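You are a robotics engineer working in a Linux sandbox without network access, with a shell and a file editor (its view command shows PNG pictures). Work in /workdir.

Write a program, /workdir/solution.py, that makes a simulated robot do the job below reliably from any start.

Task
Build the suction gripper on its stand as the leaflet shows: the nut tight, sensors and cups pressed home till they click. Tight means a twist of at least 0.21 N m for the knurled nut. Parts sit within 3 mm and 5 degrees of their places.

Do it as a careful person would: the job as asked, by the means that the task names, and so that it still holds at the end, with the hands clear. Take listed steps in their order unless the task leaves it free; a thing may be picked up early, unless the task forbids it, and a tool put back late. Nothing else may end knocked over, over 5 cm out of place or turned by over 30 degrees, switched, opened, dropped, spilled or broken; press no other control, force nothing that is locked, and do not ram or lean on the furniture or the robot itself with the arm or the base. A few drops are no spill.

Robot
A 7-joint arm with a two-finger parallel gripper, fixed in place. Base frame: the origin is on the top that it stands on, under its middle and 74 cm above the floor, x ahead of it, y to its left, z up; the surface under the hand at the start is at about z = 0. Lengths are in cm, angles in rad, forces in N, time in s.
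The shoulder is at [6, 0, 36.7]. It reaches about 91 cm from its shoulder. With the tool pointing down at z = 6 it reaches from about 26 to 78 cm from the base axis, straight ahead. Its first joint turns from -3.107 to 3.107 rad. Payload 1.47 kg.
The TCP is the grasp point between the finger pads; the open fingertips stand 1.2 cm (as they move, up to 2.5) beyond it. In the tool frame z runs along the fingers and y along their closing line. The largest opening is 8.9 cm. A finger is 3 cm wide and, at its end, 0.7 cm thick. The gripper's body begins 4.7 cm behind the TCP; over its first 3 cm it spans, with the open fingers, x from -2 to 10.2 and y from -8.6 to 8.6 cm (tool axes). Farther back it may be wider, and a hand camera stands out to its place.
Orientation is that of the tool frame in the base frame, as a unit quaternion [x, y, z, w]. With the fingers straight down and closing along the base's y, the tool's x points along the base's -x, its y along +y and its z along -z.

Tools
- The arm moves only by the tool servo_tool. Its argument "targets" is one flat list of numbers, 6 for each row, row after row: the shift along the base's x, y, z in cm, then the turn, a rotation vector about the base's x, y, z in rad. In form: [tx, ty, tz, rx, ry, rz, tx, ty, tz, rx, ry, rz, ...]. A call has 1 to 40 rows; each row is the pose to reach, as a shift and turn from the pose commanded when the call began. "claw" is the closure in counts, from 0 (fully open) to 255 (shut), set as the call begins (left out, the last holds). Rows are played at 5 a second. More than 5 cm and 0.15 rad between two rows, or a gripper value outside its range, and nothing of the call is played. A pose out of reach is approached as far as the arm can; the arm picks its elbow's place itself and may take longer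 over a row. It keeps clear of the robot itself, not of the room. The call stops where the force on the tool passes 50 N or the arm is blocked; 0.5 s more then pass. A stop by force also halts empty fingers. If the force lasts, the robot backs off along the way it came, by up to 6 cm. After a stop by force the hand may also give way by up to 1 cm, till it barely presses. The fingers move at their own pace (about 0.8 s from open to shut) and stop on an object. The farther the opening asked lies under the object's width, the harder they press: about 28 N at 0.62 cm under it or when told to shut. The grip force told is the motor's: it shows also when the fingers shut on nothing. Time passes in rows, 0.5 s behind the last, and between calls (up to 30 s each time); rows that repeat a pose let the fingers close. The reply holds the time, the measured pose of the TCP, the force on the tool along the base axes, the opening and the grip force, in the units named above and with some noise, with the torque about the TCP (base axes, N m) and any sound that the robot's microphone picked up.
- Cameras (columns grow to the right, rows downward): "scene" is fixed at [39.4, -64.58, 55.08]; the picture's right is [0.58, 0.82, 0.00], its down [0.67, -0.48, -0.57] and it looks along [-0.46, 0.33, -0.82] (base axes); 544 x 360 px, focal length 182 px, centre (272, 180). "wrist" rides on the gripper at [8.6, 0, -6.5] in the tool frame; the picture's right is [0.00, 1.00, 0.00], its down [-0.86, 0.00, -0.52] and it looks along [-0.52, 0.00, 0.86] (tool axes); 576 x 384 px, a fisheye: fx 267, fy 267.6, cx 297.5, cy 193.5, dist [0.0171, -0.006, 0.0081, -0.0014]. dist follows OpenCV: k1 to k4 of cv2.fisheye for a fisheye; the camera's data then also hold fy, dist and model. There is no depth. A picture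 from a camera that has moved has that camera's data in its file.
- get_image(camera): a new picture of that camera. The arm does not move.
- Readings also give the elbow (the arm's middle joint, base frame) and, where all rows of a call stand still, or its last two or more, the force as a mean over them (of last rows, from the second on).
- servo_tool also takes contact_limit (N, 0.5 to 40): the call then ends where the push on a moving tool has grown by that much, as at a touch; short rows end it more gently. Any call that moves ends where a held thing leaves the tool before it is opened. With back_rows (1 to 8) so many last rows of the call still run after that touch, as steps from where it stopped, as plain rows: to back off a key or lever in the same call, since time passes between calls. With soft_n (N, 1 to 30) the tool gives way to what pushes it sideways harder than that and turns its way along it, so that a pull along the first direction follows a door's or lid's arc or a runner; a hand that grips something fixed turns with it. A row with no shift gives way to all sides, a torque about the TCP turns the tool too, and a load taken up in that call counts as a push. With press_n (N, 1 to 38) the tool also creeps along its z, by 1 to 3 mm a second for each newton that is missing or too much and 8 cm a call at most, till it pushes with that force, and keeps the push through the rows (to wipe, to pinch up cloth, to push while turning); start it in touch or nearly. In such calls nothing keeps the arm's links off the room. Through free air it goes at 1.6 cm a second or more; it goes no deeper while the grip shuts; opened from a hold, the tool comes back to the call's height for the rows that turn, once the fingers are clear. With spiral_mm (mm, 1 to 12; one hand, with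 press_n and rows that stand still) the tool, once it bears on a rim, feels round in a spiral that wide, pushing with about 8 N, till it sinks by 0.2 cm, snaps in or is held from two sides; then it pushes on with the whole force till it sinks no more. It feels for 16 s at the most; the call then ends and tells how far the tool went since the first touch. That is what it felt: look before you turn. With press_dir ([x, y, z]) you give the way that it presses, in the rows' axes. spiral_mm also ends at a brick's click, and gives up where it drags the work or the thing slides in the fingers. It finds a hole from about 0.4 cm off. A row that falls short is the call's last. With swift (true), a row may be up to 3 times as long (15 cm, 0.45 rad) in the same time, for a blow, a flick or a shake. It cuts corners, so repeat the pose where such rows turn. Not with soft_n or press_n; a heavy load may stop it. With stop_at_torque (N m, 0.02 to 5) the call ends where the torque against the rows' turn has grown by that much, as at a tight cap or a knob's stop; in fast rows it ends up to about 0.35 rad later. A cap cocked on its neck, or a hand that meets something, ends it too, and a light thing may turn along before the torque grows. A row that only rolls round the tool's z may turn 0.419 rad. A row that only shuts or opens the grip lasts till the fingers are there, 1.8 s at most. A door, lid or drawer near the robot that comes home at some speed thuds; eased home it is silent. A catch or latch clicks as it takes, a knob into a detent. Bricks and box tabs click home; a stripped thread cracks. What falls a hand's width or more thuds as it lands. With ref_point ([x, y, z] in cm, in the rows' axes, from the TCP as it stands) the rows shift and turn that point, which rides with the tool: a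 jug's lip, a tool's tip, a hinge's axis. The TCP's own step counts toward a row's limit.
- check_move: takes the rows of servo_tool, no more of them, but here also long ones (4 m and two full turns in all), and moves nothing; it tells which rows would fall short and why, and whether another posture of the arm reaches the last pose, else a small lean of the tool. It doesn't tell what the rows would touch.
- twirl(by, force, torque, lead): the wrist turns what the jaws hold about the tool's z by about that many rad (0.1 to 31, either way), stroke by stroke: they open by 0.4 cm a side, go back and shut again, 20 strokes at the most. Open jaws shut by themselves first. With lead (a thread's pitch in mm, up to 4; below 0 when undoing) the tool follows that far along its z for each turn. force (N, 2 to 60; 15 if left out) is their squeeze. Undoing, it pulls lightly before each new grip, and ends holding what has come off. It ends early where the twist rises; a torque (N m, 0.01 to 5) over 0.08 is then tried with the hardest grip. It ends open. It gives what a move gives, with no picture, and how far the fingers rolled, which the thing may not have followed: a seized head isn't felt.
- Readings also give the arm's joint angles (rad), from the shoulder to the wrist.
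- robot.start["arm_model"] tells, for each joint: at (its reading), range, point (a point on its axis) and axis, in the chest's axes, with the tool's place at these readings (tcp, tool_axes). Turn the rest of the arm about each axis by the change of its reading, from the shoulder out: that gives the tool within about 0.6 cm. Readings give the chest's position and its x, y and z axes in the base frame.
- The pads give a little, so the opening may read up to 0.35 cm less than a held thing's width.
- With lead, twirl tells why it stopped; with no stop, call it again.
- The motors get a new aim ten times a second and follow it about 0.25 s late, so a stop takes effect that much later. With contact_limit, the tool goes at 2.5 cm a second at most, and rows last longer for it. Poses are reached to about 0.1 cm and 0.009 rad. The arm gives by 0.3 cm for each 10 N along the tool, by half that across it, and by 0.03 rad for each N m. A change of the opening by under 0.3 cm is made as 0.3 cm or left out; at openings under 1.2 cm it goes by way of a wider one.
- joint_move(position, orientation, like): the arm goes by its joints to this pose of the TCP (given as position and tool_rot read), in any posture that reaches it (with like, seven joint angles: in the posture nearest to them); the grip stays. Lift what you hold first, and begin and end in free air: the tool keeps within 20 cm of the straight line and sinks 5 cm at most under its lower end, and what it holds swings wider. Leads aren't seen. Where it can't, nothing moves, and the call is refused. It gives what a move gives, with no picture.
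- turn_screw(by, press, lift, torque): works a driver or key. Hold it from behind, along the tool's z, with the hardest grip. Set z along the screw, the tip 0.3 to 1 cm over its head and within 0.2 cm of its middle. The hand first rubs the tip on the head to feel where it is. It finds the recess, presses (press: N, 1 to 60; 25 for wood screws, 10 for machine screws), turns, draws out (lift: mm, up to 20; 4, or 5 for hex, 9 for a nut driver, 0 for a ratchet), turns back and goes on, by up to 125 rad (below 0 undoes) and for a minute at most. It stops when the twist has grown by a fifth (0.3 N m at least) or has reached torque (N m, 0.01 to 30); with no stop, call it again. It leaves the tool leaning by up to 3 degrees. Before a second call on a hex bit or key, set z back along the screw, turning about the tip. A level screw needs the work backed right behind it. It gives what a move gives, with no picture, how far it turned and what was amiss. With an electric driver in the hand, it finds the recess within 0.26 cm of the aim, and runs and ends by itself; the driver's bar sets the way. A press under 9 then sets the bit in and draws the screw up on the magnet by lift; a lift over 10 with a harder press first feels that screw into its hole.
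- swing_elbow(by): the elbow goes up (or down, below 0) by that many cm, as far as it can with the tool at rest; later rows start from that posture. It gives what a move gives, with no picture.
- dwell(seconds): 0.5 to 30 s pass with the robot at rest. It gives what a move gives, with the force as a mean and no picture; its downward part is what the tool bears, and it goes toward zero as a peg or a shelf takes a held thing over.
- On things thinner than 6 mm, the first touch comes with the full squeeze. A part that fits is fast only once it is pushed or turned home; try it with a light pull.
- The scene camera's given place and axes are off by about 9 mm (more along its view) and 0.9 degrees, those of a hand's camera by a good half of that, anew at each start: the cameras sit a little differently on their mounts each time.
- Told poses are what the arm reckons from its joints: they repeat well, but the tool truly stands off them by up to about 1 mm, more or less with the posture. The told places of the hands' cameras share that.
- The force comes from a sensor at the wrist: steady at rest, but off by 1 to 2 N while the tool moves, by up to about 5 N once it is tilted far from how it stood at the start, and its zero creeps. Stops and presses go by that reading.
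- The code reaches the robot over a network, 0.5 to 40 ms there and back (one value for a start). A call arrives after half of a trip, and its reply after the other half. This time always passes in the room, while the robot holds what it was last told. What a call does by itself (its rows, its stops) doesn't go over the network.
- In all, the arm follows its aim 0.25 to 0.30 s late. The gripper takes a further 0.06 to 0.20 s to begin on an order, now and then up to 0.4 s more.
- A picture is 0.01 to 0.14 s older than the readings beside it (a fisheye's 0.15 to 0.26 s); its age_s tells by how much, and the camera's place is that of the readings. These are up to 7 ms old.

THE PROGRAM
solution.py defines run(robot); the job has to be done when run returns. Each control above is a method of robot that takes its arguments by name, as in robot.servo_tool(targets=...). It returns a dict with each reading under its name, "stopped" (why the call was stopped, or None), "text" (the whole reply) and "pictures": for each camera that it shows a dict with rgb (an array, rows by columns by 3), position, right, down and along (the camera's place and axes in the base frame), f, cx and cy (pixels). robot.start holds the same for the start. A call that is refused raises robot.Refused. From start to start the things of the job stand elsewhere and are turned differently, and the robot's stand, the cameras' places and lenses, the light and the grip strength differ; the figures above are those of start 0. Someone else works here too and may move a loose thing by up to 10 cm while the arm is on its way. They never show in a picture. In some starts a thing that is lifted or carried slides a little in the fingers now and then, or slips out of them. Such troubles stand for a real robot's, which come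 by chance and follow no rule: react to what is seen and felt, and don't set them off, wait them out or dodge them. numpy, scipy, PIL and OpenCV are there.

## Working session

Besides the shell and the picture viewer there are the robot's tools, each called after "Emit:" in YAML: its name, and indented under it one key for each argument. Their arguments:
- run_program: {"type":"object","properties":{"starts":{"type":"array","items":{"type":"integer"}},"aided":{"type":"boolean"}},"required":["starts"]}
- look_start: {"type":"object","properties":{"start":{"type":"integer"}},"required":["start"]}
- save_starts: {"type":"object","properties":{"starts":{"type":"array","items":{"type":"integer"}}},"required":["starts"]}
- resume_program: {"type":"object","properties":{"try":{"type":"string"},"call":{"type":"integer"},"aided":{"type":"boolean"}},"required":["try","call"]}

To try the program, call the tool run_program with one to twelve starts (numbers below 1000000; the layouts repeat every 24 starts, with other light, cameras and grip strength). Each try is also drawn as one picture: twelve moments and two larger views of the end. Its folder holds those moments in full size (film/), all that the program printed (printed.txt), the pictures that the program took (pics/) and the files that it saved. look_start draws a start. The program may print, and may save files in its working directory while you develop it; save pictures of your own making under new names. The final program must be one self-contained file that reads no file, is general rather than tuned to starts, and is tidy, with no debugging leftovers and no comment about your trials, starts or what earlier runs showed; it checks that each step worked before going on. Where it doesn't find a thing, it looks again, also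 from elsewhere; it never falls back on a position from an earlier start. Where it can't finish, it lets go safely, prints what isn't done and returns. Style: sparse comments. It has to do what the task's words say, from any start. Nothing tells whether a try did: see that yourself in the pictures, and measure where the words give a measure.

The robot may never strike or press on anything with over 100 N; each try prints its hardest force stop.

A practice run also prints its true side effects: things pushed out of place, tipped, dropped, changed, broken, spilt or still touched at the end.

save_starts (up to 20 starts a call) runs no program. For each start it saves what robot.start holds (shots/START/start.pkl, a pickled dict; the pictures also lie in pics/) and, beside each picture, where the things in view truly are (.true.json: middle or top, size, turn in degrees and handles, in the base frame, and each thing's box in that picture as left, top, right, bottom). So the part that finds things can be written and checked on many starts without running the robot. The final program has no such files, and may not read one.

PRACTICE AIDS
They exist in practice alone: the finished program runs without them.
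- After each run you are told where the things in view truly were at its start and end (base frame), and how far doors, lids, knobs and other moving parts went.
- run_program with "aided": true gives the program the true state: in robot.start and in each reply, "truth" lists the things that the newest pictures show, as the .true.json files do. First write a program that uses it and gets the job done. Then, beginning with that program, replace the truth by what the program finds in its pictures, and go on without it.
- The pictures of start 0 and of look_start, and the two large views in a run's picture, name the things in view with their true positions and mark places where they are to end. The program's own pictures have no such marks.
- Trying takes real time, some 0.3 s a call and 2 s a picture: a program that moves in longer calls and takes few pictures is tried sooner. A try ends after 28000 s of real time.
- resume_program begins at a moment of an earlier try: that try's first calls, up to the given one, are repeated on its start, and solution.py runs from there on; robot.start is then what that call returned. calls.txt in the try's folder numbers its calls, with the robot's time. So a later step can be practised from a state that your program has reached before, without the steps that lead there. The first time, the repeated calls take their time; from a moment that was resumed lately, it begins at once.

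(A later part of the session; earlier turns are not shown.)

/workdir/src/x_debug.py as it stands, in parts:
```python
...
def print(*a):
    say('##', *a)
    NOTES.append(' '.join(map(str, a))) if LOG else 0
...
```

Emit:
run_program:
  starts: [0,1,2,3,4,5,6,7,8,9,10,11]
  aided: true

```text
start 0: the program ran to its end; ended at 743 s after 400 calls; force stops 0; side effects: none; picture: runs/017_start0/film.png
truly, at the start (base frame, cm): carrier frame middle [33.7, -17.4, 1.2], turned -179.0 degrees; guide frame middle [31.1, 0.1, 0.5], turned -91.0 degrees; cup stem middle [22.8, -36.9, 3.2], turned 55.0 degrees; cup stem middle [41.7, -29.8, 3.2], turned 34.0 degrees; cup stem middle [10.6, -54.4, 3.2], turned 148.0 degrees; cup stem middle [52.4, -56.1, 3.2], turned -155.0 degrees; suction cup middle [37.9, -35.9, 1.1], turned 86.0 degrees; suction cup middle [42.3, -43.4, 1.1], turned -71.0 degrees; suction cup middle [31.4, -64.4, 2.7], turned -83.0 degrees; suction cup middle [43.9, -54.7, 1.1], turned -116.0 degrees; board sensor middle [16.4, -66.1, 2.0], turned 152.0 degrees; board sensor middle [36.6, -40.2, 2.0], turned -101.0 degrees; knurled nut middle [29.7, -51.5, 2.4], turned -164.0 degrees; parts holder middle [30.7, -55.1, 0.8], turned -88.0 degrees
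truly, at the end (base frame, cm): carrier frame middle [31.5, -33.0, 7.4], turned 90.0 degrees; guide frame middle [31.5, -32.9, 9.1], turned 90.0 degrees; cup stem middle [27.3, -27.5, 9.4], turned 15.0 degrees; cup stem middle [35.7, -27.5, 9.4], turned -15.0 degrees; cup stem middle [27.3, -38.5, 9.4], turned 142.0 degrees; suction cup middle [35.7, -38.5, 12.9], turned -14.0 degrees; suction cup middle [27.3, -27.5, 12.9], turned -96.0 degrees; suction cup middle [27.3, -38.5, 12.9], turned -104.0 degrees; suction cup middle [35.7, -27.5, 12.9], turned -166.0 degrees; board sensor middle [31.5, -38.4, 10.4], turned 143.0 degrees; board sensor middle [31.5, -27.4, 10.4], turned -139.0 degrees; knurled nut middle [31.5, -33.0, 10.1], turned 135.0 degrees; leaflet middle [56.9, -30.8, 13.3], turned -90.0 degrees; parts holder middle [30.7, -55.1, 0.8], turned -88.0 degrees
The gripper is built. [399 calls, 62 pictures, 1103 s, cpu 54]

start 1: the program ran to its end; ended at 932 s after 522 calls; force stops 1, the hardest at 50 N; side effects: none; picture: runs/017_start1/film.png
truly, at the start (base frame, cm): carrier frame middle [25.1, 26.7, 1.2], turned 2.0 degrees; guide frame middle [28.9, 8.9, 0.5], turned -73.0 degrees; cup stem middle [35.2, 25.9, 3.2], turned 136.0 degrees; cup stem middle [70.7, 3.3, 3.2], turned 3.0 degrees; cup stem middle [57.2, 32.0, 3.2], turned 72.0 degrees; suction cup middle [52.5, 16.0, 1.1], turned -113.0 degrees; suction cup middle [47.3, 28.2, 1.1], turned 69.0 degrees; suction cup middle [85.6, 15.1, 1.1], turned -151.0 degrees; suction cup middle [72.4, 9.6, 1.1], turned -177.0 degrees; board sensor middle [41.1, 29.5, 2.0], turned -15.0 degrees; board sensor middle [65.1, 32.1, 2.0], turned 17.0 degrees; knurled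 nut middle [46.1, 13.5, 0.8], turned 77.0 degrees; parts holder middle [66.7, 18.2, 0.8], turned 3.0 degrees
truly, at the end (base frame, cm): carrier frame middle [48.0, 21.5, 7.4], turned 0.0 degrees; guide frame middle [47.9, 21.4, 9.1], turned 179.0 degrees; cup stem middle [42.5, 17.3, 9.4], turned 98.0 degrees; cup stem middle [53.6, 25.6, 9.4], turned 151.0 degrees; cup stem middle [53.5, 17.2, 9.4], turned 1.0 degrees; cup stem middle [42.5, 25.7, 9.4], turned 38.0 degrees; suction cup middle [42.5, 17.3, 12.9], turned 152.0 degrees; suction cup middle [53.5, 17.2, 12.9], turned -25.0 degrees; suction cup middle [53.6, 25.6, 12.9], turned -162.0 degrees; suction cup middle [42.5, 25.7, 12.9], turned 83.0 degrees; board sensor middle [42.4, 21.5, 10.4], turned -56.0 degrees; board sensor middle [53.4, 21.4, 10.4], turned -12.0 degrees; knurled nut middle [48.0, 21.5, 10.1], turned 114.0 degrees; leaflet middle [48.0, 47.4, 13.3], turned 0.0 degrees; parts holder middle [66.7, 18.2, 0.8], turned 3.0 degrees
the sensor does not go in; trying again | The gripper is built. [522 calls, 74 pictures, 1443 s, cpu 101]

start 2: the program ran to its end; ended at 799 s after 445 calls; force stops 0; side effects: none; picture: runs/017_start2/film.png
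truly, at the start (base frame, cm): carrier frame middle [19.2, 20.9, 1.2], turned -108.0 degrees; guide frame middle [1.9, 28.2, 0.5], turned 20.0 degrees; cup stem middle [73.5, 43.9, 3.2], turned -141.0 degrees; cup stem middle [22.2, 34.2, 3.2], turned -26.0 degrees; cup stem middle [47.7, 21.0, 3.2], turned 144.0 degrees; cup stem middle [62.8, 9.5, 3.2], turned 50.0 degrees; suction cup middle [35.8, 34.4, 1.1], turned 66.0 degrees; suction cup middle [58.2, 13.0, 1.1], turned -1.0 degrees; suction cup middle [53.2, 39.0, 1.1], turned 112.0 degrees; suction cup middle [65.7, 28.0, 2.7], turned 3.0 degrees; board sensor middle [70.0, 8.5, 2.0], turned 108.0 degrees; board sensor middle [37.9, 39.1, 2.0], turned -10.0 degrees; knurled nut middle [45.9, 14.2, 0.8], turned -133.0 degrees; leaflet middle [38.0, 52.4, 13.3], turned 0.0 degrees; parts holder middle [64.2, 27.1, 0.8], turned 0.0 degrees
truly, at the end (base frame, cm): carrier frame middle [38.0, 26.5, 7.4], turned 179.0 degrees; guide frame middle [38.0, 26.6, 9.1], turned 179.0 degrees; cup stem middle [43.6, 30.6, 9.4], turned -172.0 degrees; cup stem middle [32.4, 22.4, 9.4], turned -92.0 degrees; cup stem middle [32.6, 30.8, 9.4], turned 121.0 degrees; cup stem middle [43.4, 22.2, 9.4], turned 41.0 degrees; suction cup middle [43.6, 30.6, 12.9], turned 2.0 degrees; suction cup middle [32.6, 30.8, 12.9], turned -15.0 degrees; suction cup middle [32.4, 22.4, 12.9], turned 177.0 degrees; suction cup middle [43.4, 22.2, 12.9], turned -21.0 degrees; board sensor middle [43.5, 26.5, 10.4], turned 100.0 degrees; board sensor middle [32.5, 26.6, 10.4], turned -46.0 degrees; knurled nut middle [38.0, 26.5, 10.1], turned -155.0 degrees; leaflet middle [38.0, 52.4, 13.3], turned 0.0 degrees; parts holder middle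 [64.2, 27.1, 0.8], turned 0.0 degrees
The gripper is built. [445 calls, 65 pictures, 1192 s, cpu 50]

start 3: the program ran to its end; ended at 795 s after 402 calls; force stops 0; side effects: none; picture: runs/017_start3/film.png
truly, at the start (base frame, cm): carrier frame middle [19.0, 22.0, 1.2], turned -60.0 degrees; guide frame middle [6.9, 39.1, 0.5], turned 5.0 degrees; cup stem middle [34.7, 38.6, 3.2], turned -133.0 degrees; cup stem middle [53.6, 42.1, 3.2], turned 38.0 degrees; cup stem middle [34.2, 44.3, 3.2], turned -80.0 degrees; cup stem middle [39.4, 20.4, 3.2], turned 112.0 degrees; suction cup middle [67.9, 19.5, 1.1], turned -153.0 degrees; suction cup middle [33.9, 15.9, 1.1], turned 138.0 degrees; suction cup middle [41.1, 27.4, 1.1], turned 102.0 degrees; suction cup middle [48.8, 44.8, 1.1], turned -89.0 degrees; board sensor middle [22.2, 35.5, 2.0], turned 55.0 degrees; board sensor middle [40.3, 44.5, 2.0], turned 77.0 degrees; knurled nut middle [61.1, 44.8, 0.8], turned 101.0 degrees; leaflet middle [33.0, 57.4, 13.3], turned 0.0 degrees; parts holder middle [56.0, 30.5, 0.8], turned 0.0 degrees
truly, at the end (base frame, cm): carrier frame middle [33.0, 31.5, 7.4], turned 0.0 degrees; guide frame middle [33.0, 31.6, 9.1], turned 0.0 degrees; cup stem middle [27.5, 27.3, 9.4], turned 114.0 degrees; cup stem middle [38.6, 35.7, 9.4], turned -4.0 degrees; cup stem middle [38.5, 27.3, 9.4], turned -106.0 degrees; cup stem middle [27.6, 35.7, 9.4], turned 81.0 degrees; suction cup middle [38.6, 35.7, 12.9], turned -171.0 degrees; suction cup middle [27.5, 27.3, 12.9], turned 108.0 degrees; suction cup middle [38.5, 27.3, 12.9], turned -171.0 degrees; suction cup middle [27.6, 35.7, 12.9], turned -1.0 degrees; board sensor middle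 [38.5, 31.6, 10.4], turned -8.0 degrees; board sensor middle [27.5, 31.6, 10.4], turned 56.0 degrees; knurled nut middle [33.0, 31.5, 10.1], turned 34.0 degrees; leaflet middle [33.0, 57.4, 13.3], turned 0.0 degrees; parts holder middle [56.0, 30.5, 0.8], turned 0.0 degrees
The gripper is built. [402 calls, 59 pictures, 1149 s, cpu 47]

start 4: the program ran to its end; ended at 934 s after 541 calls; force stops 0; side effects: none; picture: runs/017_start4/film.png
truly, at the start (base frame, cm): carrier frame middle [28.8, 26.2, 1.2], turned -59.0 degrees; guide frame middle [7.9, 26.6, 0.5], turned 18.0 degrees; cup stem middle [76.7, 32.4, 3.2], turned -65.0 degrees; cup stem middle [69.6, -1.3, 3.2], turned -118.0 degrees; cup stem middle [70.3, 3.5, 3.2], turned 102.0 degrees; cup stem middle [45.9, 30.3, 3.2], turned 168.0 degrees; suction cup middle [50.5, 15.9, 1.1], turned 79.0 degrees; suction cup middle [46.2, 8.6, 1.1], turned 53.0 degrees; suction cup middle [65.4, 9.0, 1.1], turned 83.0 degrees; board sensor middle [60.9, 33.1, 2.0], turned -4.0 degrees; board sensor middle [70.5, 34.1, 2.0], turned -153.0 degrees; knurled nut middle [66.3, 16.0, 2.4], turned 11.0 degrees
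truly, at the end (base frame, cm): carrier frame middle [48.0, 21.5, 7.4], turned -180.0 degrees; guide frame middle [48.0, 21.6, 9.1], turned -180.0 degrees; cup stem middle [53.5, 25.7, 9.5], turned -101.0 degrees; cup stem middle [53.6, 17.3, 9.5], turned -120.0 degrees; cup stem middle [42.5, 25.6, 9.5], turned 100.0 degrees; cup stem middle [42.6, 17.3, 9.5], turned 130.0 degrees; suction cup middle [53.0, 2.6, 1.1], turned -12.0 degrees; suction cup middle [46.2, 8.6, 1.1], turned 53.0 degrees; suction cup middle [80.8, 23.0, 1.1], turned 67.0 degrees; suction cup middle [65.4, 9.0, 1.1], turned 83.0 degrees; board sensor middle [60.9, 33.1, 2.0], turned -4.0 degrees; board sensor middle [70.5, 34.1, 2.0], turned -153.0 degrees; knurled nut middle [61.8, 14.9, 2.4], turned -167.0 degrees; leaflet middle [50.6, 47.5, 13.3], turned 0.0 degrees; parts holder middle [68.8, 19.8, 0.8], turned -1.0 degrees
the guide slipped out; trying again | the nut slipped out; trying again | no nut was found; trying again | no nut was found; trying again | no nut was found; trying again | no nut can be gripped; trying again | no nut can be gripped; trying again | no nut can be gripped; trying again | no nut can be gripped; trying again | Giving up: no nut can be gripped. Not mounted: nut, sensor, sensor, cup, cup, cup, cup [541 calls, 137 pictures, 1426 s, cpu 301]

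start 5: the program ran to its end; ended at 744 s after 402 calls; force stops 0; side effects: none; picture: runs/017_start5/film.png
truly, at the start (base frame, cm): carrier frame middle [33.6, 10.1, 1.2], turned 127.0 degrees; guide frame middle [20.4, 29.6, 0.5], turned 92.0 degrees; cup stem middle [52.3, 8.1, 3.2], turned -95.0 degrees; cup stem middle [72.1, 44.6, 3.2], turned 73.0 degrees; cup stem middle [72.6, 14.3, 3.2], turned -70.0 degrees; cup stem middle [49.3, 16.2, 3.2], turned -74.0 degrees; suction cup middle [68.0, 34.9, 1.1], turned -96.0 degrees; suction cup middle [42.5, 36.1, 1.1], turned 167.0 degrees; suction cup middle [50.0, 30.4, 1.1], turned 90.0 degrees; suction cup middle [57.9, 11.6, 1.1], turned 96.0 degrees; board sensor middle [62.3, 12.4, 2.0], turned 126.0 degrees; board sensor middle [58.9, -1.5, 2.0], turned 45.0 degrees; knurled nut middle [77.2, 14.4, 0.8], turned 123.0 degrees; leaflet middle [39.1, 50.7, 13.3], turned -1.0 degrees
truly, at the end (base frame, cm): carrier frame middle [43.0, 26.5, 7.4], turned -180.0 degrees; guide frame middle [43.0, 26.5, 9.1], turned 0.0 degrees; cup stem middle [37.5, 30.7, 9.4], turned -104.0 degrees; cup stem middle [48.6, 30.7, 9.4], turned 38.0 degrees; cup stem middle [48.6, 22.3, 9.4], turned -82.0 degrees; cup stem middle [37.6, 22.3, 9.4], turned -94.0 degrees; suction cup middle [48.6, 30.7, 12.9], turned 174.0 degrees; suction cup middle [37.6, 22.3, 12.9], turned 167.0 degrees; suction cup middle [48.6, 22.3, 12.9], turned 54.0 degrees; suction cup middle [37.5, 30.7, 12.9], turned 82.0 degrees; board sensor middle [37.5, 26.5, 10.4], turned 113.0 degrees; board sensor middle [48.5, 26.5, 10.4], turned 47.0 degrees; knurled nut middle [43.0, 26.5, 10.1], turned 76.0 degrees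; leaflet middle [39.1, 50.7, 13.3], turned -1.0 degrees; parts holder middle [66.0, 25.5, 0.8], turned 0.0 degrees
The gripper is built. [402 calls, 62 pictures, 1111 s, cpu 58]

start 6: the program ran to its end; ended at 818 s after 441 calls; force stops 0; side effects: none; picture: runs/017_start6/film.png
truly, at the start (base frame, cm): carrier frame middle [20.2, 16.6, 1.2], turned -2.0 degrees; guide frame middle [1.5, 27.5, 0.5], turned 9.0 degrees; cup stem middle [45.8, 34.1, 3.2], turned -59.0 degrees; cup stem middle [45.4, 9.2, 3.2], turned 71.0 degrees; cup stem middle [68.9, 8.2, 3.2], turned 125.0 degrees; cup stem middle [78.4, 29.1, 3.2], turned -125.0 degrees; suction cup middle [63.2, 10.6, 1.1], turned -12.0 degrees; suction cup middle [54.0, 15.0, 1.1], turned -60.0 degrees; suction cup middle [43.4, 22.3, 2.1], turned -7.0 degrees; suction cup middle [41.5, 17.1, 1.1], turned 88.0 degrees; board sensor middle [58.0, 44.3, 2.0], turned -131.0 degrees; board sensor middle [45.0, 28.7, 2.0], turned 116.0 degrees; knurled nut middle [65.7, 22.9, 2.4], turned -170.0 degrees; parts holder middle [61.0, 25.5, 0.8], turned 0.0 degrees
truly, at the end (base frame, cm): carrier frame middle [20.2, 16.6, 1.2], turned -2.0 degrees; guide frame middle [1.5, 27.5, 0.5], turned 9.0 degrees; cup stem middle [54.3, 5.6, 3.2], turned -92.0 degrees; cup stem middle [45.4, 9.2, 3.2], turned 71.0 degrees; cup stem middle [68.9, 8.2, 3.2], turned 125.0 degrees; cup stem middle [78.4, 29.1, 3.2], turned -125.0 degrees; suction cup middle [63.2, 10.6, 1.1], turned -12.0 degrees; suction cup middle [54.0, 15.0, 1.1], turned -60.0 degrees; suction cup middle [43.4, 22.3, 2.1], turned -7.0 degrees; suction cup middle [60.0, -4.5, 1.1], turned 57.0 degrees; board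 sensor middle [58.0, 44.3, 2.0], turned -131.0 degrees; board sensor middle [51.1, -3.5, 2.0], turned 75.0 degrees; knurled nut middle [65.7, 22.9, 2.4], turned -170.0 degrees; leaflet middle [30.6, 48.0, 13.3], turned -2.0 degrees; parts holder middle [61.0, 25.5, 0.8], turned 0.0 degrees
 is not where it was; trying again | the cup is not where it was; trying again | the way to the carrier is blocked; trying again | the grip on the nut failed; trying again | the way to the carrier is blocked; trying again | the way to the carrier is blocked; trying again | the way to the carrier is blocked; trying again | the way to the carrier is blocked; trying again | the way to the carrier is blocked; trying again | the nut is not where it was; trying again | Giving up: the nut is not where it was. Not mounted: carrier, stem, stem, stem, stem, guide, nut, sensor, sensor, cup, cup, cup, cup [441 calls, 121 pictures, 1202 s, cpu 301]

start 7: the program ran to its end; ended at 828 s after 478 calls; force stops 0; side effects: none; picture: runs/017_start7/film.png
truly, at the start (base frame, cm): carrier frame middle [31.2, 9.8, 1.2], turned 57.0 degrees; guide frame middle [22.6, -6.0, 0.5], turned 44.0 degrees; cup stem middle [55.0, 19.8, 3.2], turned 66.0 degrees; cup stem middle [41.4, 36.1, 3.2], turned -37.0 degrees; cup stem middle [59.0, 59.9, 3.2], turned -33.0 degrees; cup stem middle [70.9, 24.0, 3.2], turned 116.0 degrees; suction cup middle [45.7, 16.2, 1.1], turned -155.0 degrees; suction cup middle [39.7, 17.2, 1.1], turned -159.0 degrees; suction cup middle [35.6, 33.1, 1.1], turned -145.0 degrees; suction cup middle [72.3, 45.6, 1.1], turned 95.0 degrees; board sensor middle [29.8, 21.9, 2.0], turned -46.0 degrees; board sensor middle [55.6, 26.8, 2.0],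 turned 93.0 degrees; knurled nut middle [63.5, 32.8, 0.8], turned 99.0 degrees; parts holder middle [56.9, 43.5, 0.8], turned 45.0 degrees
truly, at the end (base frame, cm): carrier frame middle [40.0, 28.0, 7.4], turned 44.0 degrees; guide frame middle [40.0, 28.0, 9.1], turned 44.0 degrees; cup stem middle [39.0, 21.1, 9.4], turned 88.0 degrees; cup stem middle [33.1, 27.2, 9.4], turned -39.0 degrees; cup stem middle [41.0, 34.9, 9.4], turned -36.0 degrees; cup stem middle [46.9, 28.8, 9.4], turned 140.0 degrees; suction cup middle [39.0, 21.1, 12.9], turned -102.0 degrees; suction cup middle [33.1, 27.2, 12.9], turned -171.0 degrees; suction cup middle [46.9, 28.8, 12.9], turned 102.0 degrees; suction cup middle [41.0, 34.9, 12.9], turned 105.0 degrees; board sensor middle [43.9, 31.8, 10.4], turned -42.0 degrees; board sensor middle [36.0, 24.2, 10.4], turned 108.0 degrees; knurled nut middle [39.9, 27.9, 10.1], turned 82.0 degrees; leaflet middle [20.9, 43.4, 13.3], turned 40.0 degrees; parts holder middle [56.9, 43.5, 0.8], turned 45.0 degrees
The gripper is built. [478 calls, 73 pictures, 1163 s, cpu 58]

start 8: the program ran to its end; ended at 1234 s after 787 calls; force stops 0; side effects: none; picture: runs/017_start8/film.png
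truly, at the start (base frame, cm): carrier frame middle [30.4, 21.4, 1.2], turned 24.0 degrees; guide frame middle [10.3, 33.8, 0.5], turned -101.0 degrees; cup stem middle [43.1, 3.7, 3.2], turned -172.0 degrees; cup stem middle [51.1, 0.5, 3.2], turned -85.0 degrees; cup stem middle [86.6, 8.3, 3.2], turned -113.0 degrees; cup stem middle [55.0, 27.0, 3.2], turned -133.0 degrees; suction cup middle [81.7, 11.7, 2.7], turned -64.0 degrees; suction cup middle [58.0, 12.0, 1.1], turned 90.0 degrees; suction cup middle [49.1, 25.1, 1.1], turned -103.0 degrees; suction cup middle [71.0, 27.7, 1.1], turned -58.0 degrees; board sensor middle [77.0, 29.0, 2.0], turned 65.0 degrees; board sensor middle [48.0, 6.6, 2.0], turned 42.0 degrees; knurled nut middle [44.5, 26.8, 0.8], turned 75.0 degrees
truly, at the end (base frame, cm): carrier frame middle [48.0, 16.5, 7.4], turned 0.0 degrees; guide frame middle [48.1, 16.6, 9.1], turned -179.0 degrees; cup stem middle [42.5, 20.7, 9.4], turned -176.0 degrees; cup stem middle [53.5, 12.4, 9.4], turned -85.0 degrees; cup stem middle [53.4, 20.8, 9.4], turned -122.0 degrees; cup stem middle [42.5, 12.3, 9.4], turned -162.0 degrees; suction cup middle [81.7, 11.7, 2.7], turned -64.0 degrees; suction cup middle [42.5, 12.3, 12.9], turned 77.0 degrees; suction cup middle [42.5, 20.7, 12.9], turned -120.0 degrees; suction cup middle [60.1, 0.4, 1.1], turned -78.0 degrees; board sensor middle [53.6, 16.6, 10.4], turned 43.0 degrees; board sensor middle [42.6, 16.5, 10.4], turned 33.0 degrees; knurled nut middle [48.0, 16.5, 10.1], turned 5.0 degrees; parts holder middle [72.1, 15.5, 0.8], turned -4.0 degrees
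Giving up: no part could be brought into reach. Not mounted: cup, cup [787 calls, 131 pictures, 1678 s, cpu 94]

start 9: the program ran to its end; ended at 414 s after 299 calls; force stops 0; side effects: none; picture: runs/017_start9/film.png
truly, at the start (base frame, cm): carrier frame middle [13.3, 30.3, 1.2], turned 3.0 degrees; guide frame middle [-7.3, 28.5, 0.5], turned 31.0 degrees; cup stem middle [33.5, 34.9, 3.2], turned -99.0 degrees; cup stem middle [26.7, 37.6, 3.2], turned 49.0 degrees; cup stem middle [37.2, 20.4, 3.2], turned 57.0 degrees; cup stem middle [41.7, 32.0, 3.2], turned 140.0 degrees; suction cup middle [50.6, 11.7, 1.1], turned 148.0 degrees; suction cup middle [43.0, 25.8, 1.1], turned -141.0 degrees; suction cup middle [41.4, 12.4, 1.1], turned -76.0 degrees; suction cup middle [70.8, 33.4, 1.1], turned -78.0 degrees; board sensor middle [62.4, 13.4, 2.0], turned 152.0 degrees; board sensor middle [58.7, 41.7, 2.0], turned -99.0 degrees; knurled nut middle [63.5, 29.8, 2.4], turned -13.0 degrees; leaflet middle [34.2, 52.5, 13.3], turned 1.0 degrees
truly, at the end (base frame, cm): carrier frame middle [12.8, 21.0, 1.2], turned 3.0 degrees; guide frame middle [-7.3, 28.5, 0.5], turned 31.0 degrees; cup stem middle [33.5, 34.9, 3.2], turned -99.0 degrees; cup stem middle [26.7, 37.6, 3.2], turned 49.0 degrees; cup stem middle [59.1, 5.5, 3.2], turned 29.0 degrees; cup stem middle [51.0, 2.5, 3.2], turned 100.0 degrees; suction cup middle [50.6, 11.7, 1.1], turned 148.0 degrees; suction cup middle [51.0, -6.1, 1.1], turned -177.0 degrees; suction cup middle [41.4, 12.4, 1.1], turned -76.0 degrees; suction cup middle [70.8, 33.4, 1.1], turned -78.0 degrees; board sensor middle [62.4, 13.4, 2.0], turned 152.0 degrees; board sensor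 middle [58.7, 41.7, 2.0], turned -99.0 degrees; knurled nut middle [63.5, 29.8, 2.4], turned -13.0 degrees; leaflet middle [34.2, 52.5, 13.3], turned 1.0 degrees; parts holder middle [56.0, 25.5, 0.8], turned 0.0 degrees
the grip on the carrier failed; trying again | no carrier can be gripped; trying again | no carrier can be gripped; trying again | no carrier can be gripped; trying again | no carrier can be gripped; trying again | no carrier can be gripped; trying again | no carrier can be gripped; trying again | no carrier can be gripped; trying again | Giving up: no carrier can be gripped. Not mounted: carrier, stem, stem, stem, stem, guide, nut, sensor, sensor, cup, cup, cup, cup [299 calls, 84 pictures, 676 s, cpu 72]

start 10: the program ran to its end; ended at 1698 s after 825 calls; force stops 0; side effects: none; picture: runs/017_start10/film.png
truly, at the start (base frame, cm): carrier frame middle [33.9, -5.5, 1.2], turned 77.0 degrees; guide frame middle [21.7, 18.0, 0.5], turned -71.0 degrees; cup stem middle [46.3, -21.0, 3.2], turned 100.0 degrees; cup stem middle [69.0, -10.9, 3.2], turned 105.0 degrees; cup stem middle [52.9, 2.0, 3.2], turned -143.0 degrees; cup stem middle [77.5, -36.5, 3.2], turned 5.0 degrees; suction cup middle [57.5, -10.1, 2.1], turned 175.0 degrees; suction cup middle [66.3, -6.9, 1.1], turned -137.0 degrees; suction cup middle [51.5, -29.2, 1.1], turned -154.0 degrees; suction cup middle [65.4, -24.7, 2.7], turned 131.0 degrees; board sensor middle [82.1, -19.3, 2.0], turned -13.0 degrees; board sensor middle [51.5, -39.0, 2.0], turned -40.0 degrees; knurled nut middle [74.9, -31.3, 0.8], turned 148.0 degrees
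truly, at the end (base frame, cm): carrier frame middle [52.7, -8.2, 7.4], turned -44.0 degrees; guide frame middle [52.7, -8.1, 9.1], turned 136.0 degrees; cup stem middle [53.7, -15.1, 9.4], turned 171.0 degrees; suction cup middle [45.9, -7.3, 12.9], turned -54.0 degrees; suction cup middle [53.7, -15.1, 12.9], turned -165.0 degrees; suction cup middle [51.7, -1.3, 12.9], turned 102.0 degrees; knurled nut middle [52.7, -8.1, 10.1], turned 110.0 degrees
the cup is not where it was; trying again | the cup is not where it was; trying again | no cup was found; trying again | no cup was found; trying again | no cup was found; trying again | no cup was found; trying again | no cup was found; trying again | no cup was found; trying again | no cup was found; trying again | the cup is not where it was; trying again | Giving up: the cup is not where it was. Not mounted: cup [824 calls, 178 pictures, 2538 s, cpu 599]

start 11: the program ran to its end; ended at 761 s after 406 calls; force stops 0; side effects: none; picture: runs/017_start11/film.png
truly, at the start (base frame, cm): carrier frame middle [32.4, 17.2, 1.2], turned -155.0 degrees; guide frame middle [22.0, 31.0, 0.5], turned -52.0 degrees; cup stem middle [26.0, 6.2, 3.2], turned 145.0 degrees; cup stem middle [50.6, 9.0, 3.2], turned 62.0 degrees; cup stem middle [59.5, 1.2, 3.2], turned 102.0 degrees; cup stem middle [48.4, -29.4, 3.2], turned -2.0 degrees; suction cup middle [59.1, -3.4, 1.1], turned 147.0 degrees; suction cup middle [39.6, -13.2, 1.1], turned -51.0 degrees; suction cup middle [65.6, -17.7, 2.7], turned -107.0 degrees; suction cup middle [73.0, -15.8, 1.1], turned 108.0 degrees; board sensor middle [46.7, 13.5, 2.0], turned -73.0 degrees; knurled nut middle [50.2, -20.8, 1.0], turned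 -143.0 degrees; parts holder middle [59.4, -17.4, 0.8], turned -45.0 degrees
truly, at the end (base frame, cm): carrier frame middle [42.0, 2.5, 7.4], turned 135.0 degrees; guide frame middle [42.1, 2.6, 9.1], turned 135.0 degrees; cup stem middle [41.1, 9.3, 9.4], turned 69.0 degrees; cup stem middle [35.2, 3.4, 9.4], turned 20.0 degrees; cup stem middle [43.0, -4.4, 9.4], turned 73.0 degrees; cup stem middle [49.0, 1.6, 9.4], turned -12.0 degrees; suction cup middle [49.0, 1.6, 12.9], turned -105.0 degrees; suction cup middle [35.2, 3.4, 12.9], turned -89.0 degrees; suction cup middle [41.1, 9.3, 12.9], turned -135.0 degrees; suction cup middle [43.0, -4.4, 12.9], turned 32.0 degrees; board sensor middle [38.2, 6.5, 10.4], turned -106.0 degrees; board sensor middle [45.9, -1.3, 10.4], turned -17.0 degrees; knurled nut middle [42.1, 2.5, 10.1], turned -103.0 degrees; leaflet middle [61.0, 18.8, 13.3], turned -47.0 degrees; parts holder middle [59.4, -17.4, 0.8], turned -45.0 degrees
The gripper is built. [406 calls, 59 pictures, 1126 s, cpu 64]
```

```bash
cd /workdir; cat > tmp/lg.sh <<'E'
#!/bin/bash
# lg.sh run [from-pattern] [lines]
f=/workdir/runs/$1/log.txt
grep -v "^    [a-z]" $f | sed "s/'stopped in row [0-9]*: touch'/T/; s/  */ /g" | cut -c1-${W:-190} | if [ -n "$2" ]; then grep -m1 -B${B:-8} -A${3:-30} -- "$2"; else cat; fi
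E
chmod +x tmp/lg.sh; B=40 W=260 tmp/lg.sh 017_start1 "does not go in" 22
```

```text
 take nut [ 59.27 -11.44 -0. ] yaw -57.7 tilt 0 by [ 59.27 -11.44 2.78] yaw -12.1 tilt 180 open 4.2 cost 0.00 legs 2 False
 seen@251 [ 59.26 -11.48 -0. ] yaw -57.7 tilt 0 score 0.67 64 err [ 0.3 -0.1 -0. ] T0
 width 2.68 point [ 0.07 -0.03 1.81]
 hold@259 w 2.68 firm [-0.02 0.1 0. ] [0. 0. 0.] 0.75 41 slid [-0.15 0.11 0.1 ] [ 0. -0.1 -0. ] 0.84 41 err [0.2 0. 0. ] T1
 base moved [-0.02 0.03 0. ] 0.05 score 0.69 101
 |262 433.7 [48.15, 21.57, 12.9] F [2.7, 1.1, 0.4] w 2.68 [T]
 |263 434.8 [48.15, 21.57, 12.9] F [2.9, 1.1, 0.2] w 2.68 [T]
 |264 435.9 [48.15, 21.57, 12.9] F [3.0, 1.1, 0.3] w 2.68 [T]
 sink short 0.74 off [0.13 0.05]
 |267 501.7 [48.06, 21.63, 12.53] F [0.1, -0.2, 0.4] w 4.08 ['fingers rolled: 18.675', 'strokes: 7']
 |268 561.6 [48.06, 21.53, 12.09] F [0.2, -0.5, 0.4] w 4.08 ['fingers rolled: 15.708', 'strokes: 6']
 |269 597.0 [48.1, 21.55, 12.01] F [0.1, 0.0, 0.6] w 4.08 ['fingers rolled: 3.979', 'strokes: 4', 'stopped: the twist at the wrist rose to the torque asked for']
 |270 608.6 [48.13, 21.55, 12.0] F [0.2, -0.7, 0.2] w 4.08 ['fingers rolled: 0.017', 'strokes: 2', 'stopped: the twist at the wrist rose to the torque asked for']
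 confirm nut [0.14 0.08 0. ] score 0.75 64
 mounted@272 [48.21 21.49 9.34] yaw -0.5 tilt 0 score 0.75 64 err [ 0.2 -0. 0. ] T0
 take sensor [53.34 2.52 -0.01] yaw -146.5 tilt 0 by [53.34 2.52 4.59] yaw 3.0 tilt 180 open 2.9 cost 0.00 legs 2 False
 seen@276 [53.35 2.48 -0.01] yaw -146.5 tilt 0 score 0.70 85 err [ 0.3 -0. -0. ] T0
 width 1.36 point [-0.03 -0.03 1.6 ]
 hold@284 w 1.36 firm [-0.02 0.08 -0.01] [ 0. 0. -0.] 0.46 32 slid [-0.22 0.1 0.11] [ 0.1 0.5 -0. ] 0.66 30 err [ 0.2 -0. -0.1] T1
 base moved [ 0.04 -0.01 0.03] 0.07 score 0.87 130
 |287 632.9 [42.93, 21.5, 14.1] F [-0.2, -0.4, 0.4] w 1.36 [T]
 |288 634.0 [42.94, 21.5, 14.1] F [0.2, -0.6, 0.8] w 1.36 [T]
 |289 635.0 [42.92, 21.49, 14.08] F [-0.2, -0.4, 0.8] w 1.36 [T]
 sink short 0.97 off [ 0.02 -0.04]
 press False [-7.9 -8. 33.3] 13.71
 hold@302 w 1.36 firm [-0. 0.02 -0. ] [ 0. -0. -0.] 0.08 30 slid [ 0.18 -0.02 -0.29] [ 0. 4.4 -0. ] 0.30 32 err [ 0.2 -0. -0.6] T11
 base moved [-0. 0.01 -0.03] -0.03 score 0.88 131
 |305 651.5 [43.13, 21.48, 13.57] F [0.3, -0.4, 1.0] w 1.36 [T]
 |306 652.6 [43.13, 21.48, 13.57] F [0.2, -0.6, 1.1] w 1.36 [T]
 |307 653.6 [43.14, 21.49, 13.56] F [0.4, -0.3, 1.0] w 1.36 [T]
 sink short 0.79 off [ 0.09 -0.03]
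 press False [-9.7 -8.7 37.8] 13.04
 hold@321 w 1.36 firm [-0.02 0.05 -0.01] [-0. 0. -0.] 0.23 29 slid [-0.09 -0.13 -0. ] [ 0. -5.2 0. ] 0.21 29 err [ 0.1 -0.1 -0.3] T13
 base moved [-0.02 -0. 0.02] -0.02 score 0.89 124
 |324 671.4 [43.04, 21.6, 13.66] F [0.5, -0.9, 0.9] w 1.36 [T]
 |325 672.4 [43.04, 21.6, 13.66] F [0.5, -0.7, 0.6] w 1.36 [T]
 |326 673.4 [43.05, 21.6, 13.66] F [0.4, -0.5, 0.7] w 1.36 [T]
 sink short 0.88 off [0. 0.03]
 |332 679.5 [43.32, 21.53, 13.01] F [0.4, -0.7, 2.0] w 1.36 ['stopped in row 2: the force on the tool passed its limit at 50 N (the readings are from after the stop); the commanded pose is now the measured one']
 press False [-13.4 -8.2 37.1] 12.97
## the sensor does not go in; trying again
 hold@344 w 1.36 firm [-0. -0. -0.] [-0. -0. -0.] 0.23 28 slid [-0.65 -0. 0.01] [ 0.1 -11.4 -0. ] 0.58 31 err [ 0.1 -0.1 -0.3] T13
 |346 697.5 [53.43, 2.69, 4.18] F [0.8, -0.3, 0.2] w 1.36 [T]
 put down short -0.26
 put@349 [53.26 2.57 0. ] yaw 87.7 tilt 0 score 0.55 84 err [ 0.1 -0. -0. ] T0
 take sensor [53.26 2.57 0. ] yaw 87.7 tilt 0 by [53.26 2.57 4.6 ] yaw 3.1 tilt 180 open 2.9 cost 0.00 legs 2 False
 seen@353 [53.44 2.58 -0. ] yaw 87.7 tilt 0 score 0.70 84 err [ 0.2 -0. -0. ] T0
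 width 1.36 point [ 0.01 -0.01 1.52]
 hold@361 w 1.36 firm [0. 0.08 0. ] [ 0. -0. -0.] 0.51 30 slid [0.13 0.09 0.1 ] [ 0. 3.4 -0. ] 0.59 31 err [ 0.1 -0. -0. ] T1
 base moved [0.03 0. 0. ] -0.07 score 0.86 127
 |364 720.2 [42.62, 21.55, 13.07] F [0.3, -0.1, 0.9] w 1.36 [T]
 |365 721.2 [42.61, 21.54, 13.07] F [0.2, -0.2, 0.9] w 1.36 [T]
 |366 722.2 [42.62, 21.54, 13.07] F [0.2, 0.0, 1.0] w 1.36 [T]
 sink short 0.16 off [0.03 0. ]
 |370 726.0 [42.6, 21.55, 12.94] F [-8.6, -5.3, 21.7] w 1.36 ['heard: snap']
 press True [-8.6 -5.3 21.7] 12.94
 confirm sensor [-0.03 -0.02 -0.01] score 0.78 66
 mounted@374 [42.58 21.44 8.38] yaw -0.5 tilt 0 score 0.78 66 err [ 0.2 -0.1 -0.1] T0
 take sensor [65.36 32.17 0.02] yaw 0.0 tilt 0 by [65.36 32.17 4.61] yaw 28.5 tilt 180 open 2.9 cost 0.00 legs 2 False
 seen@378 [65.34 32.08 0.01] yaw 0.0 tilt 0 score 0.69 84 err [ 0.2 -0. -0. ] T0
 width 1.36 point [ 0.01 -0.04 1.58]
 hold@386 w 1.36 firm [-0.03 0.09 -0.01] [-0. -0. -0.] 0.61 32 slid [-0.03 0.1 -0.04] [-0.1 -1. -0. ] 0.52 34 err [ 0.2 0. -0. ] T1
 base moved [ 0.01 -0.01 0.02] 0.04 score 0.84 73
```

```bash
cd /workdir; W=300 tmp/lg.sh 017_start4 "guide slipped" 60; grep -n "nut" runs/017_start4/log.txt | tail -8 | cut -c1-150
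```

```text
 |175 271.2 [55.43, -7.11, 2.69] F [-0.1, 0.0, -1.6] w 2.4 [T]
 |176 272.2 [55.34, -7.13, 2.66] F [-1.2, -0.6, 0.5] w 2.4 [T]
 put down short 0.04
 put@179 [ 50.2 -11.4 0.01] yaw -104.5 tilt 0 score 0.96 190 err [0.1 0.1 0. ] T0 Y-104.0
 take guide [ 50.2 -11.4 0.01] yaw -104.5 tilt 0 by [ 50.2 -11.4 2.56] yaw 75.5 tilt 180 open 5.1 cost 0.24 legs 2 False
 seen@183 [ 50.24 -11.41 0.01] yaw -104.5 tilt 0 score 0.88 176 err [0.1 0.1 0. ] T0 Y-104.0
 width 3.6 point [ 0.01 -0. 2.16]
 |187 287.6 [50.21, -11.37, 9.88] F [0.2, -0.5, 0.1] w 1.32 ['stopped in row 5: the held thing left the tool; the commanded pose is now the measured one']
## the guide slipped out; trying again
world@217 stand [48.13 21.59 -0. ] yaw -0.2 tilt 0 mount [-0.18 -0.09 -1.38] extent [-58. 60. -41. 37.] leaflet 0.88 lacking []
 take guide [ 50.35 -11.35 0.01] yaw 73.9 tilt 0 by [ 50.35 -11.35 2.56] yaw 73.9 tilt 180 open 5.1 cost 0.23 legs 2 False
 seen@221 [ 50.4 -11.36 0.01] yaw 73.9 tilt 0 score 0.89 178 err [0.2 0. 0. ] T0 Y-106.0
 width 3.6 point [-0.08 -0.02 2.13]
 hold@229 w 3.6 firm [ 0.03 -0.05 0.01] [-0. -0. -0.1] 0.81 127 slid [ 0.03 -0.05 0.01] [-0.1 0. -0.1] 0.81 127 err [0.1 0.1 0.1] T0 Y-180.0
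 base moved [-0.1 -0.01 -0.01] -0.03 score 0.80 49
 |232 347.5 [48.1, 21.53, 14.14] F [0.0, -0.9, -1.4] w 3.6 [T]
 |233 351.0 [48.13, 21.6, 11.19] F [0.0, -0.5, -0.4] w 3.6 [T]
 |234 352.1 [48.11, 21.59, 11.14] F [0.2, -0.5, 0.7] w 3.6 [T]
 sink short 0.02 off [0.06 0.09]
 confirm guide [ 0.03 0.09 -0.02] score 0.82 133
 mounted@237 [48.06 21.65 8.57] yaw 0.5 tilt 0 score 0.82 133 err [ 0.1 0.1 -0. ] T0 Y-180.0
 take nut [66.47 16.11 1.6 ] yaw 0.0 tilt 0 by [66.47 16.11 4.38] yaw 14.9 tilt 180 open 4.2 cost 0.33 legs 2 False
 seen@242 [66.42 16.08 1.59] yaw 0.0 tilt 0 score 0.78 64 err [ 0.1 0.1 -0. ] T0
 width 2.68 point [-0. -0.01 1.79]
 |247 370.1 [66.47, 16.07, 18.9] F [0.1, -0.6, 0.4] w 0.0 ['heard: thud', 'stopped in row 3: the held thing left the tool; the commanded pose is now the measured one']
## the nut slipped out; trying again
world@295 stand [48.13 21.59 -0. ] yaw -0.2 tilt 0 mount [-0.18 -0.09 -1.38] extent [-58. 60. -41. 37.] leaflet 0.85 lacking ['nut']
## no nut was found; trying again
world@342 stand [48.13 21.59 -0. ] yaw -0.2 tilt 0 mount [-0.18 -0.09 -1.38] extent [-58. 60. -41. 37.] leaflet 0.88 lacking ['nut']
## no nut was found; trying again
 swing miss [-0.22 -0. 0.22 -0. -0. 0. -0. ]
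world@389 stand [48.13 21.59 -0. ] yaw -0.2 tilt 0 mount [-0.18 -0.09 -1.38] extent [-58. 60. -41. 37.] leaflet 0.87 lacking ['nut']
## no nut was found; trying again
world@435 stand [48.13 21.59 -0. ] yaw -0.2 tilt 0 mount [-0.18 -0.09 -1.38] extent [-58. 60. -41. 37.] leaflet 0.84 lacking []
## no nut can be gripped; trying again
world@464 stand [48.13 21.59 -0. ] yaw -0.2 tilt 0 mount [-0.18 -0.09 -1.38] extent [-58. 60. -41. 37.] leaflet 0.91 lacking []
## no nut can be gripped; trying again
world@493 stand [48.13 21.59 -0. ] yaw -0.2 tilt 0 mount [-0.18 -0.09 -1.38] extent [-58. 60. -41. 37.] leaflet 0.87 lacking []
## no nut can be gripped; trying again
world@540 stand [48.13 21.59 -0. ] yaw -0.2 tilt 0 mount [-0.18 -0.09 -1.38] extent [-58. 60. -41. 37.] leaflet 0.88 lacking []
## no nut can be gripped; trying again
## Giving up: no nut can be gripped. Not mounted: nut, sensor, sensor, cup, cup, cup, cup
149:## no nut can be gripped; trying again
157:    nut [48.43 23.12  5.32] yaw -102.1 tilt 95 0.86 27 err [-13.2   9.    2.9] T180
158:## no nut can be gripped; trying again
166:    nut [47.59 25.17  5.01] yaw -69.6 tilt 90 0.85 29 err [-13.9   9.6   2.6] T180
167:## no nut can be gripped; trying again
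175:    nut [48.1  23.7   5.33] yaw -179.4 tilt 169 0.77 36 err [-13.8   8.9   2.2] T180
176:## no nut can be gripped; trying again
177:## Giving up: no nut can be gripped. Not mounted: nut, sensor, sensor, cup, cup, cup, cup
```

```bash
cd /workdir; cat > tmp/holds.py <<'E'
import re,sys,glob,numpy as np
v=lambda s: np.array(s.split(),float)
for f in sys.argv[1:]:
    kind=None;seen=None
    for l in open(f):
        m=re.match(r' take (\w+)',l)
        if m: kind=m[1]
        m=re.match(r'   seen@.*err \[(.*?)\] T(\d+)',l)
        if m: seen=v(m[1]);t0=int(m[2])
        m=re.match(r'   hold@(\d+) w (\S+) firm \[(.*?)\] \[(.*?)\] (\S+) (\d+) slid \[(.*?)\] \[(.*?)\] (\S+) (\d+) err \[(.*?)\] T(\d+)',l)
        if m:
            d=v(m[11])-seen;chosen=float(m[9])>float(m[5])+.15
            if chosen or abs(d).max()>.21 or (t0<3 and int(m[12])>2):
                print(f.split('/')[-2],m[1],kind,'firm',m[5],m[6],'slid',v(m[7]),v(m[8])[1],m[9],'CH' if chosen else '  ','true firm err',d.round(1),'T',t0,m[12])
E
python3 tmp/holds.py runs/017*/log.txt | sed 's/  */ /g'; grep -h "left the tool" runs/017*/log.txt | cut -c1-100
```

```text
017_start0 59 cup firm 0.48 34 slid [-0.37 0.14 0.2 ] -2.4 0.66 CH true firm err [0. 0.1 0. ] T 77 79
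017_start0 147 stem firm 0.57 35 slid [-0.25 0.14 0.05] -4.2 0.92 CH true firm err [-0.1 -0.1 0.1] T 0 1
017_start0 184 guide firm 0.30 127 slid [-0.22 0.15 -0.01] 0.1 0.86 CH true firm err [-0.1 -0.1 0. ] T 0 0
017_start0 258 sensor firm 0.33 31 slid [ 0.04 0.1 -0.14] -4.0 0.51 CH true firm err [0.1 0. 0. ] T 0 1
017_start1 60 cup firm 0.38 36 slid [-0.02 0.14 0.13] 1.6 0.66 CH true firm err [-0.1 -0.1 0. ] T 0 3
017_start1 78 cup firm 0.49 37 slid [-0.13 0.15 0.04] 0.6 0.57 true firm err [-0.3 -0. -0.2] T 0 3
017_start1 135 stem firm 0.74 22 slid [-0.2 0.11 0.26] -2.4 0.90 CH true firm err [ 0. -0.1 0. ] T 0 1
017_start1 175 stem firm 0.71 20 slid [-0.24 0.09 0.18] -2.7 0.89 CH true firm err [0. 0.1 0. ] T 0 0
017_start1 197 stem firm 0.39 6 slid [-0.11 0.06 -0.11] -2.1 0.82 CH true firm err [ 0.1 0.1 -0.1] T 0 0
017_start1 236 guide firm 0.36 122 slid [0.29 0.11 0.04] -0.0 0.75 CH true firm err [-0.4 -0.1 0. ] T 0 0
017_start1 284 sensor firm 0.46 32 slid [-0.22 0.1 0.11] 0.5 0.66 CH true firm err [-0.1 0. -0.1] T 0 1
017_start1 302 sensor firm 0.08 30 slid [ 0.18 -0.02 -0.29] 4.4 0.30 CH true firm err [-0.1 0. -0.6] T 0 11
017_start1 321 sensor firm 0.23 29 slid [-0.09 -0.13 -0. ] -5.2 0.21 true firm err [-0.2 -0.1 -0.3] T 0 13
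017_start1 344 sensor firm 0.23 28 slid [-0.65 -0. 0.01] -11.4 0.58 CH true firm err [-0.2 -0.1 -0.3] T 0 13
017_start1 435 cup firm 0.60 42 slid [ 0.08 0.18 -0.08] -5.0 0.82 CH true firm err [-0.3 -0. -0.2] T 0 3
017_start10 144 carrier firm 0.50 104 slid [ 0.2 0.01 -0.06] -0.1 0.86 CH true firm err [-0.2 0.1 0. ] T 0 0
017_start10 261 guide firm 0.48 123 slid [0.23 0.02 0.01] -0.0 0.77 CH true firm err [-0.1 0. 0. ] T 0 0
017_start10 393 cup firm 0.69 44 slid [ 0.09 -0.08 -0.07] 1.7 0.81 true firm err [-0.1 0.1 -0.1] T 0 3
017_start11 42 cup firm 0.37 26 slid [-0.08 -0.11 0.2 ] 3.0 0.53 CH true firm err [-0.2 -0.1 0.1] T 74 75
017_start11 60 carrier firm 0.30 104 slid [-0.19 -0.11 0.07] -0.1 0.79 CH true firm err [0.1 0. 0. ] T 0 0
017_start11 82 stem firm 0.58 17 slid [-0.32 -0.08 0.17] -3.6 0.81 CH true firm err [ 0. -0.1 0. ] T 0 1
017_start11 108 stem firm 0.06 13 slid [-0.43 -0.1 0.14] -3.7 0.63 CH true firm err [ 0.1 -0.1 0.1] T 0 0
017_start11 129 stem firm 0.63 17 slid [-0.29 -0.08 0.17] -3.4 0.82 CH true firm err [-0.1 0. 0.1] T 0 0
017_start11 150 stem firm 0.63 16 slid [-0.31 -0.09 0.21] -3.6 0.87 CH true firm err [-0.1 -0.1 0.1] T 0 0
017_start11 236 sensor firm 0.35 29 slid [-0.1 -0.08 -0.23] -5.9 0.63 CH true firm err [ 0. -0.1 0. ] T 0 0
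017_start11 287 cup firm 0.69 46 slid [-0.23 -0.08 0.05] -2.6 0.87 CH true firm err [ 0. -0.1 0. ] T 0 1
017_start11 314 cup firm 0.11 46 slid [-0.26 -0.15 -0.03] -2.8 0.86 CH true firm err [-0.2 -0.3 -0.1] T 0 1
017_start11 341 cup firm 0.49 42 slid [-0.36 -0.09 0.09] -3.7 0.84 CH true firm err [ 0. -0.1 -0. ] T 0 1
017_start11 370 cup firm 0.18 36 slid [-0.01 -0.01 0.35] 3.4 0.51 CH true firm err [-0.1 -0.1 0.3] T 77 4
017_start2 42 stem firm 0.64 23 slid [-0.26 -0.04 0.09] -3.8 0.85 CH true firm err [0.1 0. 0.1] T 0 0
017_start2 60 cup firm 0.26 33 slid [-0.24 -0.06 0.04] 2.8 0.57 CH true firm err [ 0.1 0.1 -0.1] T 0 2
017_start2 173 stem firm 0.77 7 slid [-0.01 -0.01 0.01] -0.5 0.99 CH true firm err [0.1 0. 0.2] T 0 0
017_start2 389 cup firm 0.69 46 slid [-0.08 0.06 -0.09] -3.6 0.88 CH true firm err [-0.1 0. -0.1] T 0 2
017_start3 61 cup firm 0.20 38 slid [-0.37 0.12 0.14] -0.9 0.57 CH true firm err [0. 0.2 0.3] T 77 3
017_start3 121 stem firm 0.28 17 slid [0.14 0.04 0.08] 0.1 0.96 CH true firm err [-0.3 -0. 0.1] T 0 0
017_start3 329 cup firm 0.74 48 slid [ 0.04 0.15 -0.02] -5.1 0.80 true firm err [0. 0. 0.] T 0 3
017_start4 148 stem firm 0.22 21 slid [ 0.01 -0.06 0.48] -1.4 0.96 CH true firm err [-0.1 0. 0.6] T 0 0
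017_start5 43 cup firm 0.61 27 slid [-0.29 -0.12 0.15] -1.4 0.74 true firm err [ 0. -0.1 0. ] T 0 3
017_start5 371 cup firm 0.17 33 slid [-0.52 -0.11 0.16] -1.3 0.69 CH true firm err [ 0.2 -0.2 0. ] T 0 0
017_start6 42 stem firm 0.62 22 slid [-0.22 0.02 0.18] -3.4 0.82 CH true firm err [ 0.1 -0. 0.1] T 0 0
017_start6 141 sensor firm 0.29 32 slid [-0.25 0.05 0.27] 1.3 0.46 CH true firm err [ 0.1 -0. 0. ] T 0 1
017_start7 39 stem firm 0.70 25 slid [-0.03 -0.08 -0.16] -2.5 0.89 CH true firm err [-0. 0. 0.1] T 0 0
017_start7 57 sensor firm 0.32 31 slid [-0.31 -0.03 0.15] 0.2 0.59 CH true firm err [0. 0. 0.1] T 0 1
017_start7 93 cup firm 0.16 31 slid [-0.4 -0.1 0.06] 0.0 0.70 CH true firm err [ 0.2 -0.2 0. ] T 77 77
017_start7 371 cup firm 0.76 44 slid [-0.05 -0.08 -0.05] 0.9 0.80 true firm err [-0.1 0.1 -0.1] T 0 3
017_start7 399 cup firm 0.51 42 slid [-0.11 -0.06 -0.08] -4.4 0.79 CH true firm err [0.1 0. 0.1] T 77 2
017_start8 59 cup firm 0.46 33 slid [-0.23 0.14 0.13] -3.6 0.62 CH true firm err [0. 0.1 0. ] T 0 1
017_start8 174 stem firm 0.44 9 slid [0.02 0.08 0.06] -0.5 0.66 CH true firm err [-0.1 0.2 0.1] T 0 0
017_start8 269 sensor firm 0.30 31 slid [-0.07 0.14 0.12] 1.0 0.53 CH true firm err [ 0. 0.1 -0.1] T 0 1
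017_start8 314 sensor firm 0.34 34 slid [-0.15 0.11 -0.08] -0.6 0.61 CH true firm err [ 0. 0.1 -0.1] T 0 1
017_start8 340 cup firm 0.80 47 slid [-0.01 0.07 -0.05] -5.2 0.84 true firm err [0.1 0. 0. ] T 0 3
017_start8 395 cup firm 0.51 27 slid [-0.06 0.2 0.13] -4.3 0.72 CH true firm err [ 0. 0.1 -0. ] T 180 178
017_start8 412 cup firm 0.53 25 slid [-0.06 0.15 0.11] -4.5 0.73 CH true firm err [0. 0.1 0. ] T 180 178
017_start8 428 cup firm 0.57 27 slid [-0.07 0.13 0.1 ] -4.8 0.75 CH true firm err [ 0. 0.2 -0.1] T 180 178
017_start8 444 cup firm 0.52 24 slid [-0.1 0.15 0.14] -4.3 0.71 CH true firm err [0. 0.1 0. ] T 180 180
017_start8 461 cup firm 0.38 27 slid [-0.11 0.04 0.01] -3.1 0.68 CH true firm err [ 0. 0.1 -0.1] T 180 172
017_start8 495 cup firm 0.51 27 slid [-0.07 0.13 0.14] -4.5 0.73 CH true firm err [0. 0. 0.] T 180 179
017_start8 512 cup firm 0.54 27 slid [-0.07 0.14 0.16] -5.1 0.76 CH true firm err [0. 0.1 0. ] T 180 179
017_start8 528 cup firm 0.51 24 slid [-0.12 0.15 0.13] -4.8 0.77 CH true firm err [0. 0.1 0. ] T 180 179
017_start8 545 cup firm 0.49 27 slid [-0.09 0.14 0.15] -4.5 0.65 CH true firm err [0. 0.1 0. ] T 180 180
017_start8 562 cup firm 0.53 26 slid [-0.07 0.17 0.09] -3.8 0.71 CH true firm err [-0.1 0. 0. ] T 180 178
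017_start8 579 cup firm 0.52 27 slid [-0.07 0.2 0.14] -4.8 0.76 CH true firm err [ 0. 0.1 -0.1] T 180 180
017_start8 628 cup firm 0.47 27 slid [-0.11 0.16 0.11] -4.5 0.70 CH true firm err [0. 0.1 0. ] T 180 180
017_start8 645 cup firm 0.46 27 slid [-0.11 0.15 0.11] -5.3 0.70 CH true firm err [0. 0.2 0. ] T 180 179
017_start8 662 cup firm 0.52 26 slid [-0.08 0.15 0.13] -4.8 0.76 CH true firm err [-0.1 0. 0. ] T 180 179
017_start8 679 cup firm 0.31 27 slid [-0.14 0.08 0.04] -4.3 0.74 CH true firm err [-0.1 0.2 -0.1] T 180 176
017_start8 695 cup firm 0.52 25 slid [-0.11 0.13 0.12] -4.7 0.73 CH true firm err [0. 0.1 0. ] T 180 180
017_start8 712 cup firm 0.52 27 slid [-0.05 0.18 0.14] -5.0 0.76 CH true firm err [-0.1 0.1 -0.1] T 180 180
017_start8 746 cup firm 0.49 24 slid [-0.13 0.15 0.14] -4.8 0.79 CH true firm err [ 0. 0.2 -0.1] T 180 179
017_start8 763 cup firm 0.51 27 slid [-0.12 0.16 0.15] -5.0 0.76 CH true firm err [0. 0.2 0. ] T 180 179
017_start9 60 stem firm 0.72 21 slid [-0.16 0.02 0.08] -4.0 0.89 CH true firm err [ 0. -0. 0.1] T 0 0
017_start9 79 cup firm 0.17 50 slid [-0.05 0.03 -0.21] -0.8 0.82 CH true firm err [ 0.2 -0.1 -0.2] T 77 9
     |187 287.6 [50.21, -11.37, 9.88] F [0.2, -0.5, 0.1] w 1.32 ['stopped in row 5: the held thing l
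     |247 370.1 [66.47, 16.07, 18.9] F [0.1, -0.6, 0.4] w 0.0 ['heard: thud', 'stopped in row 3: the
```

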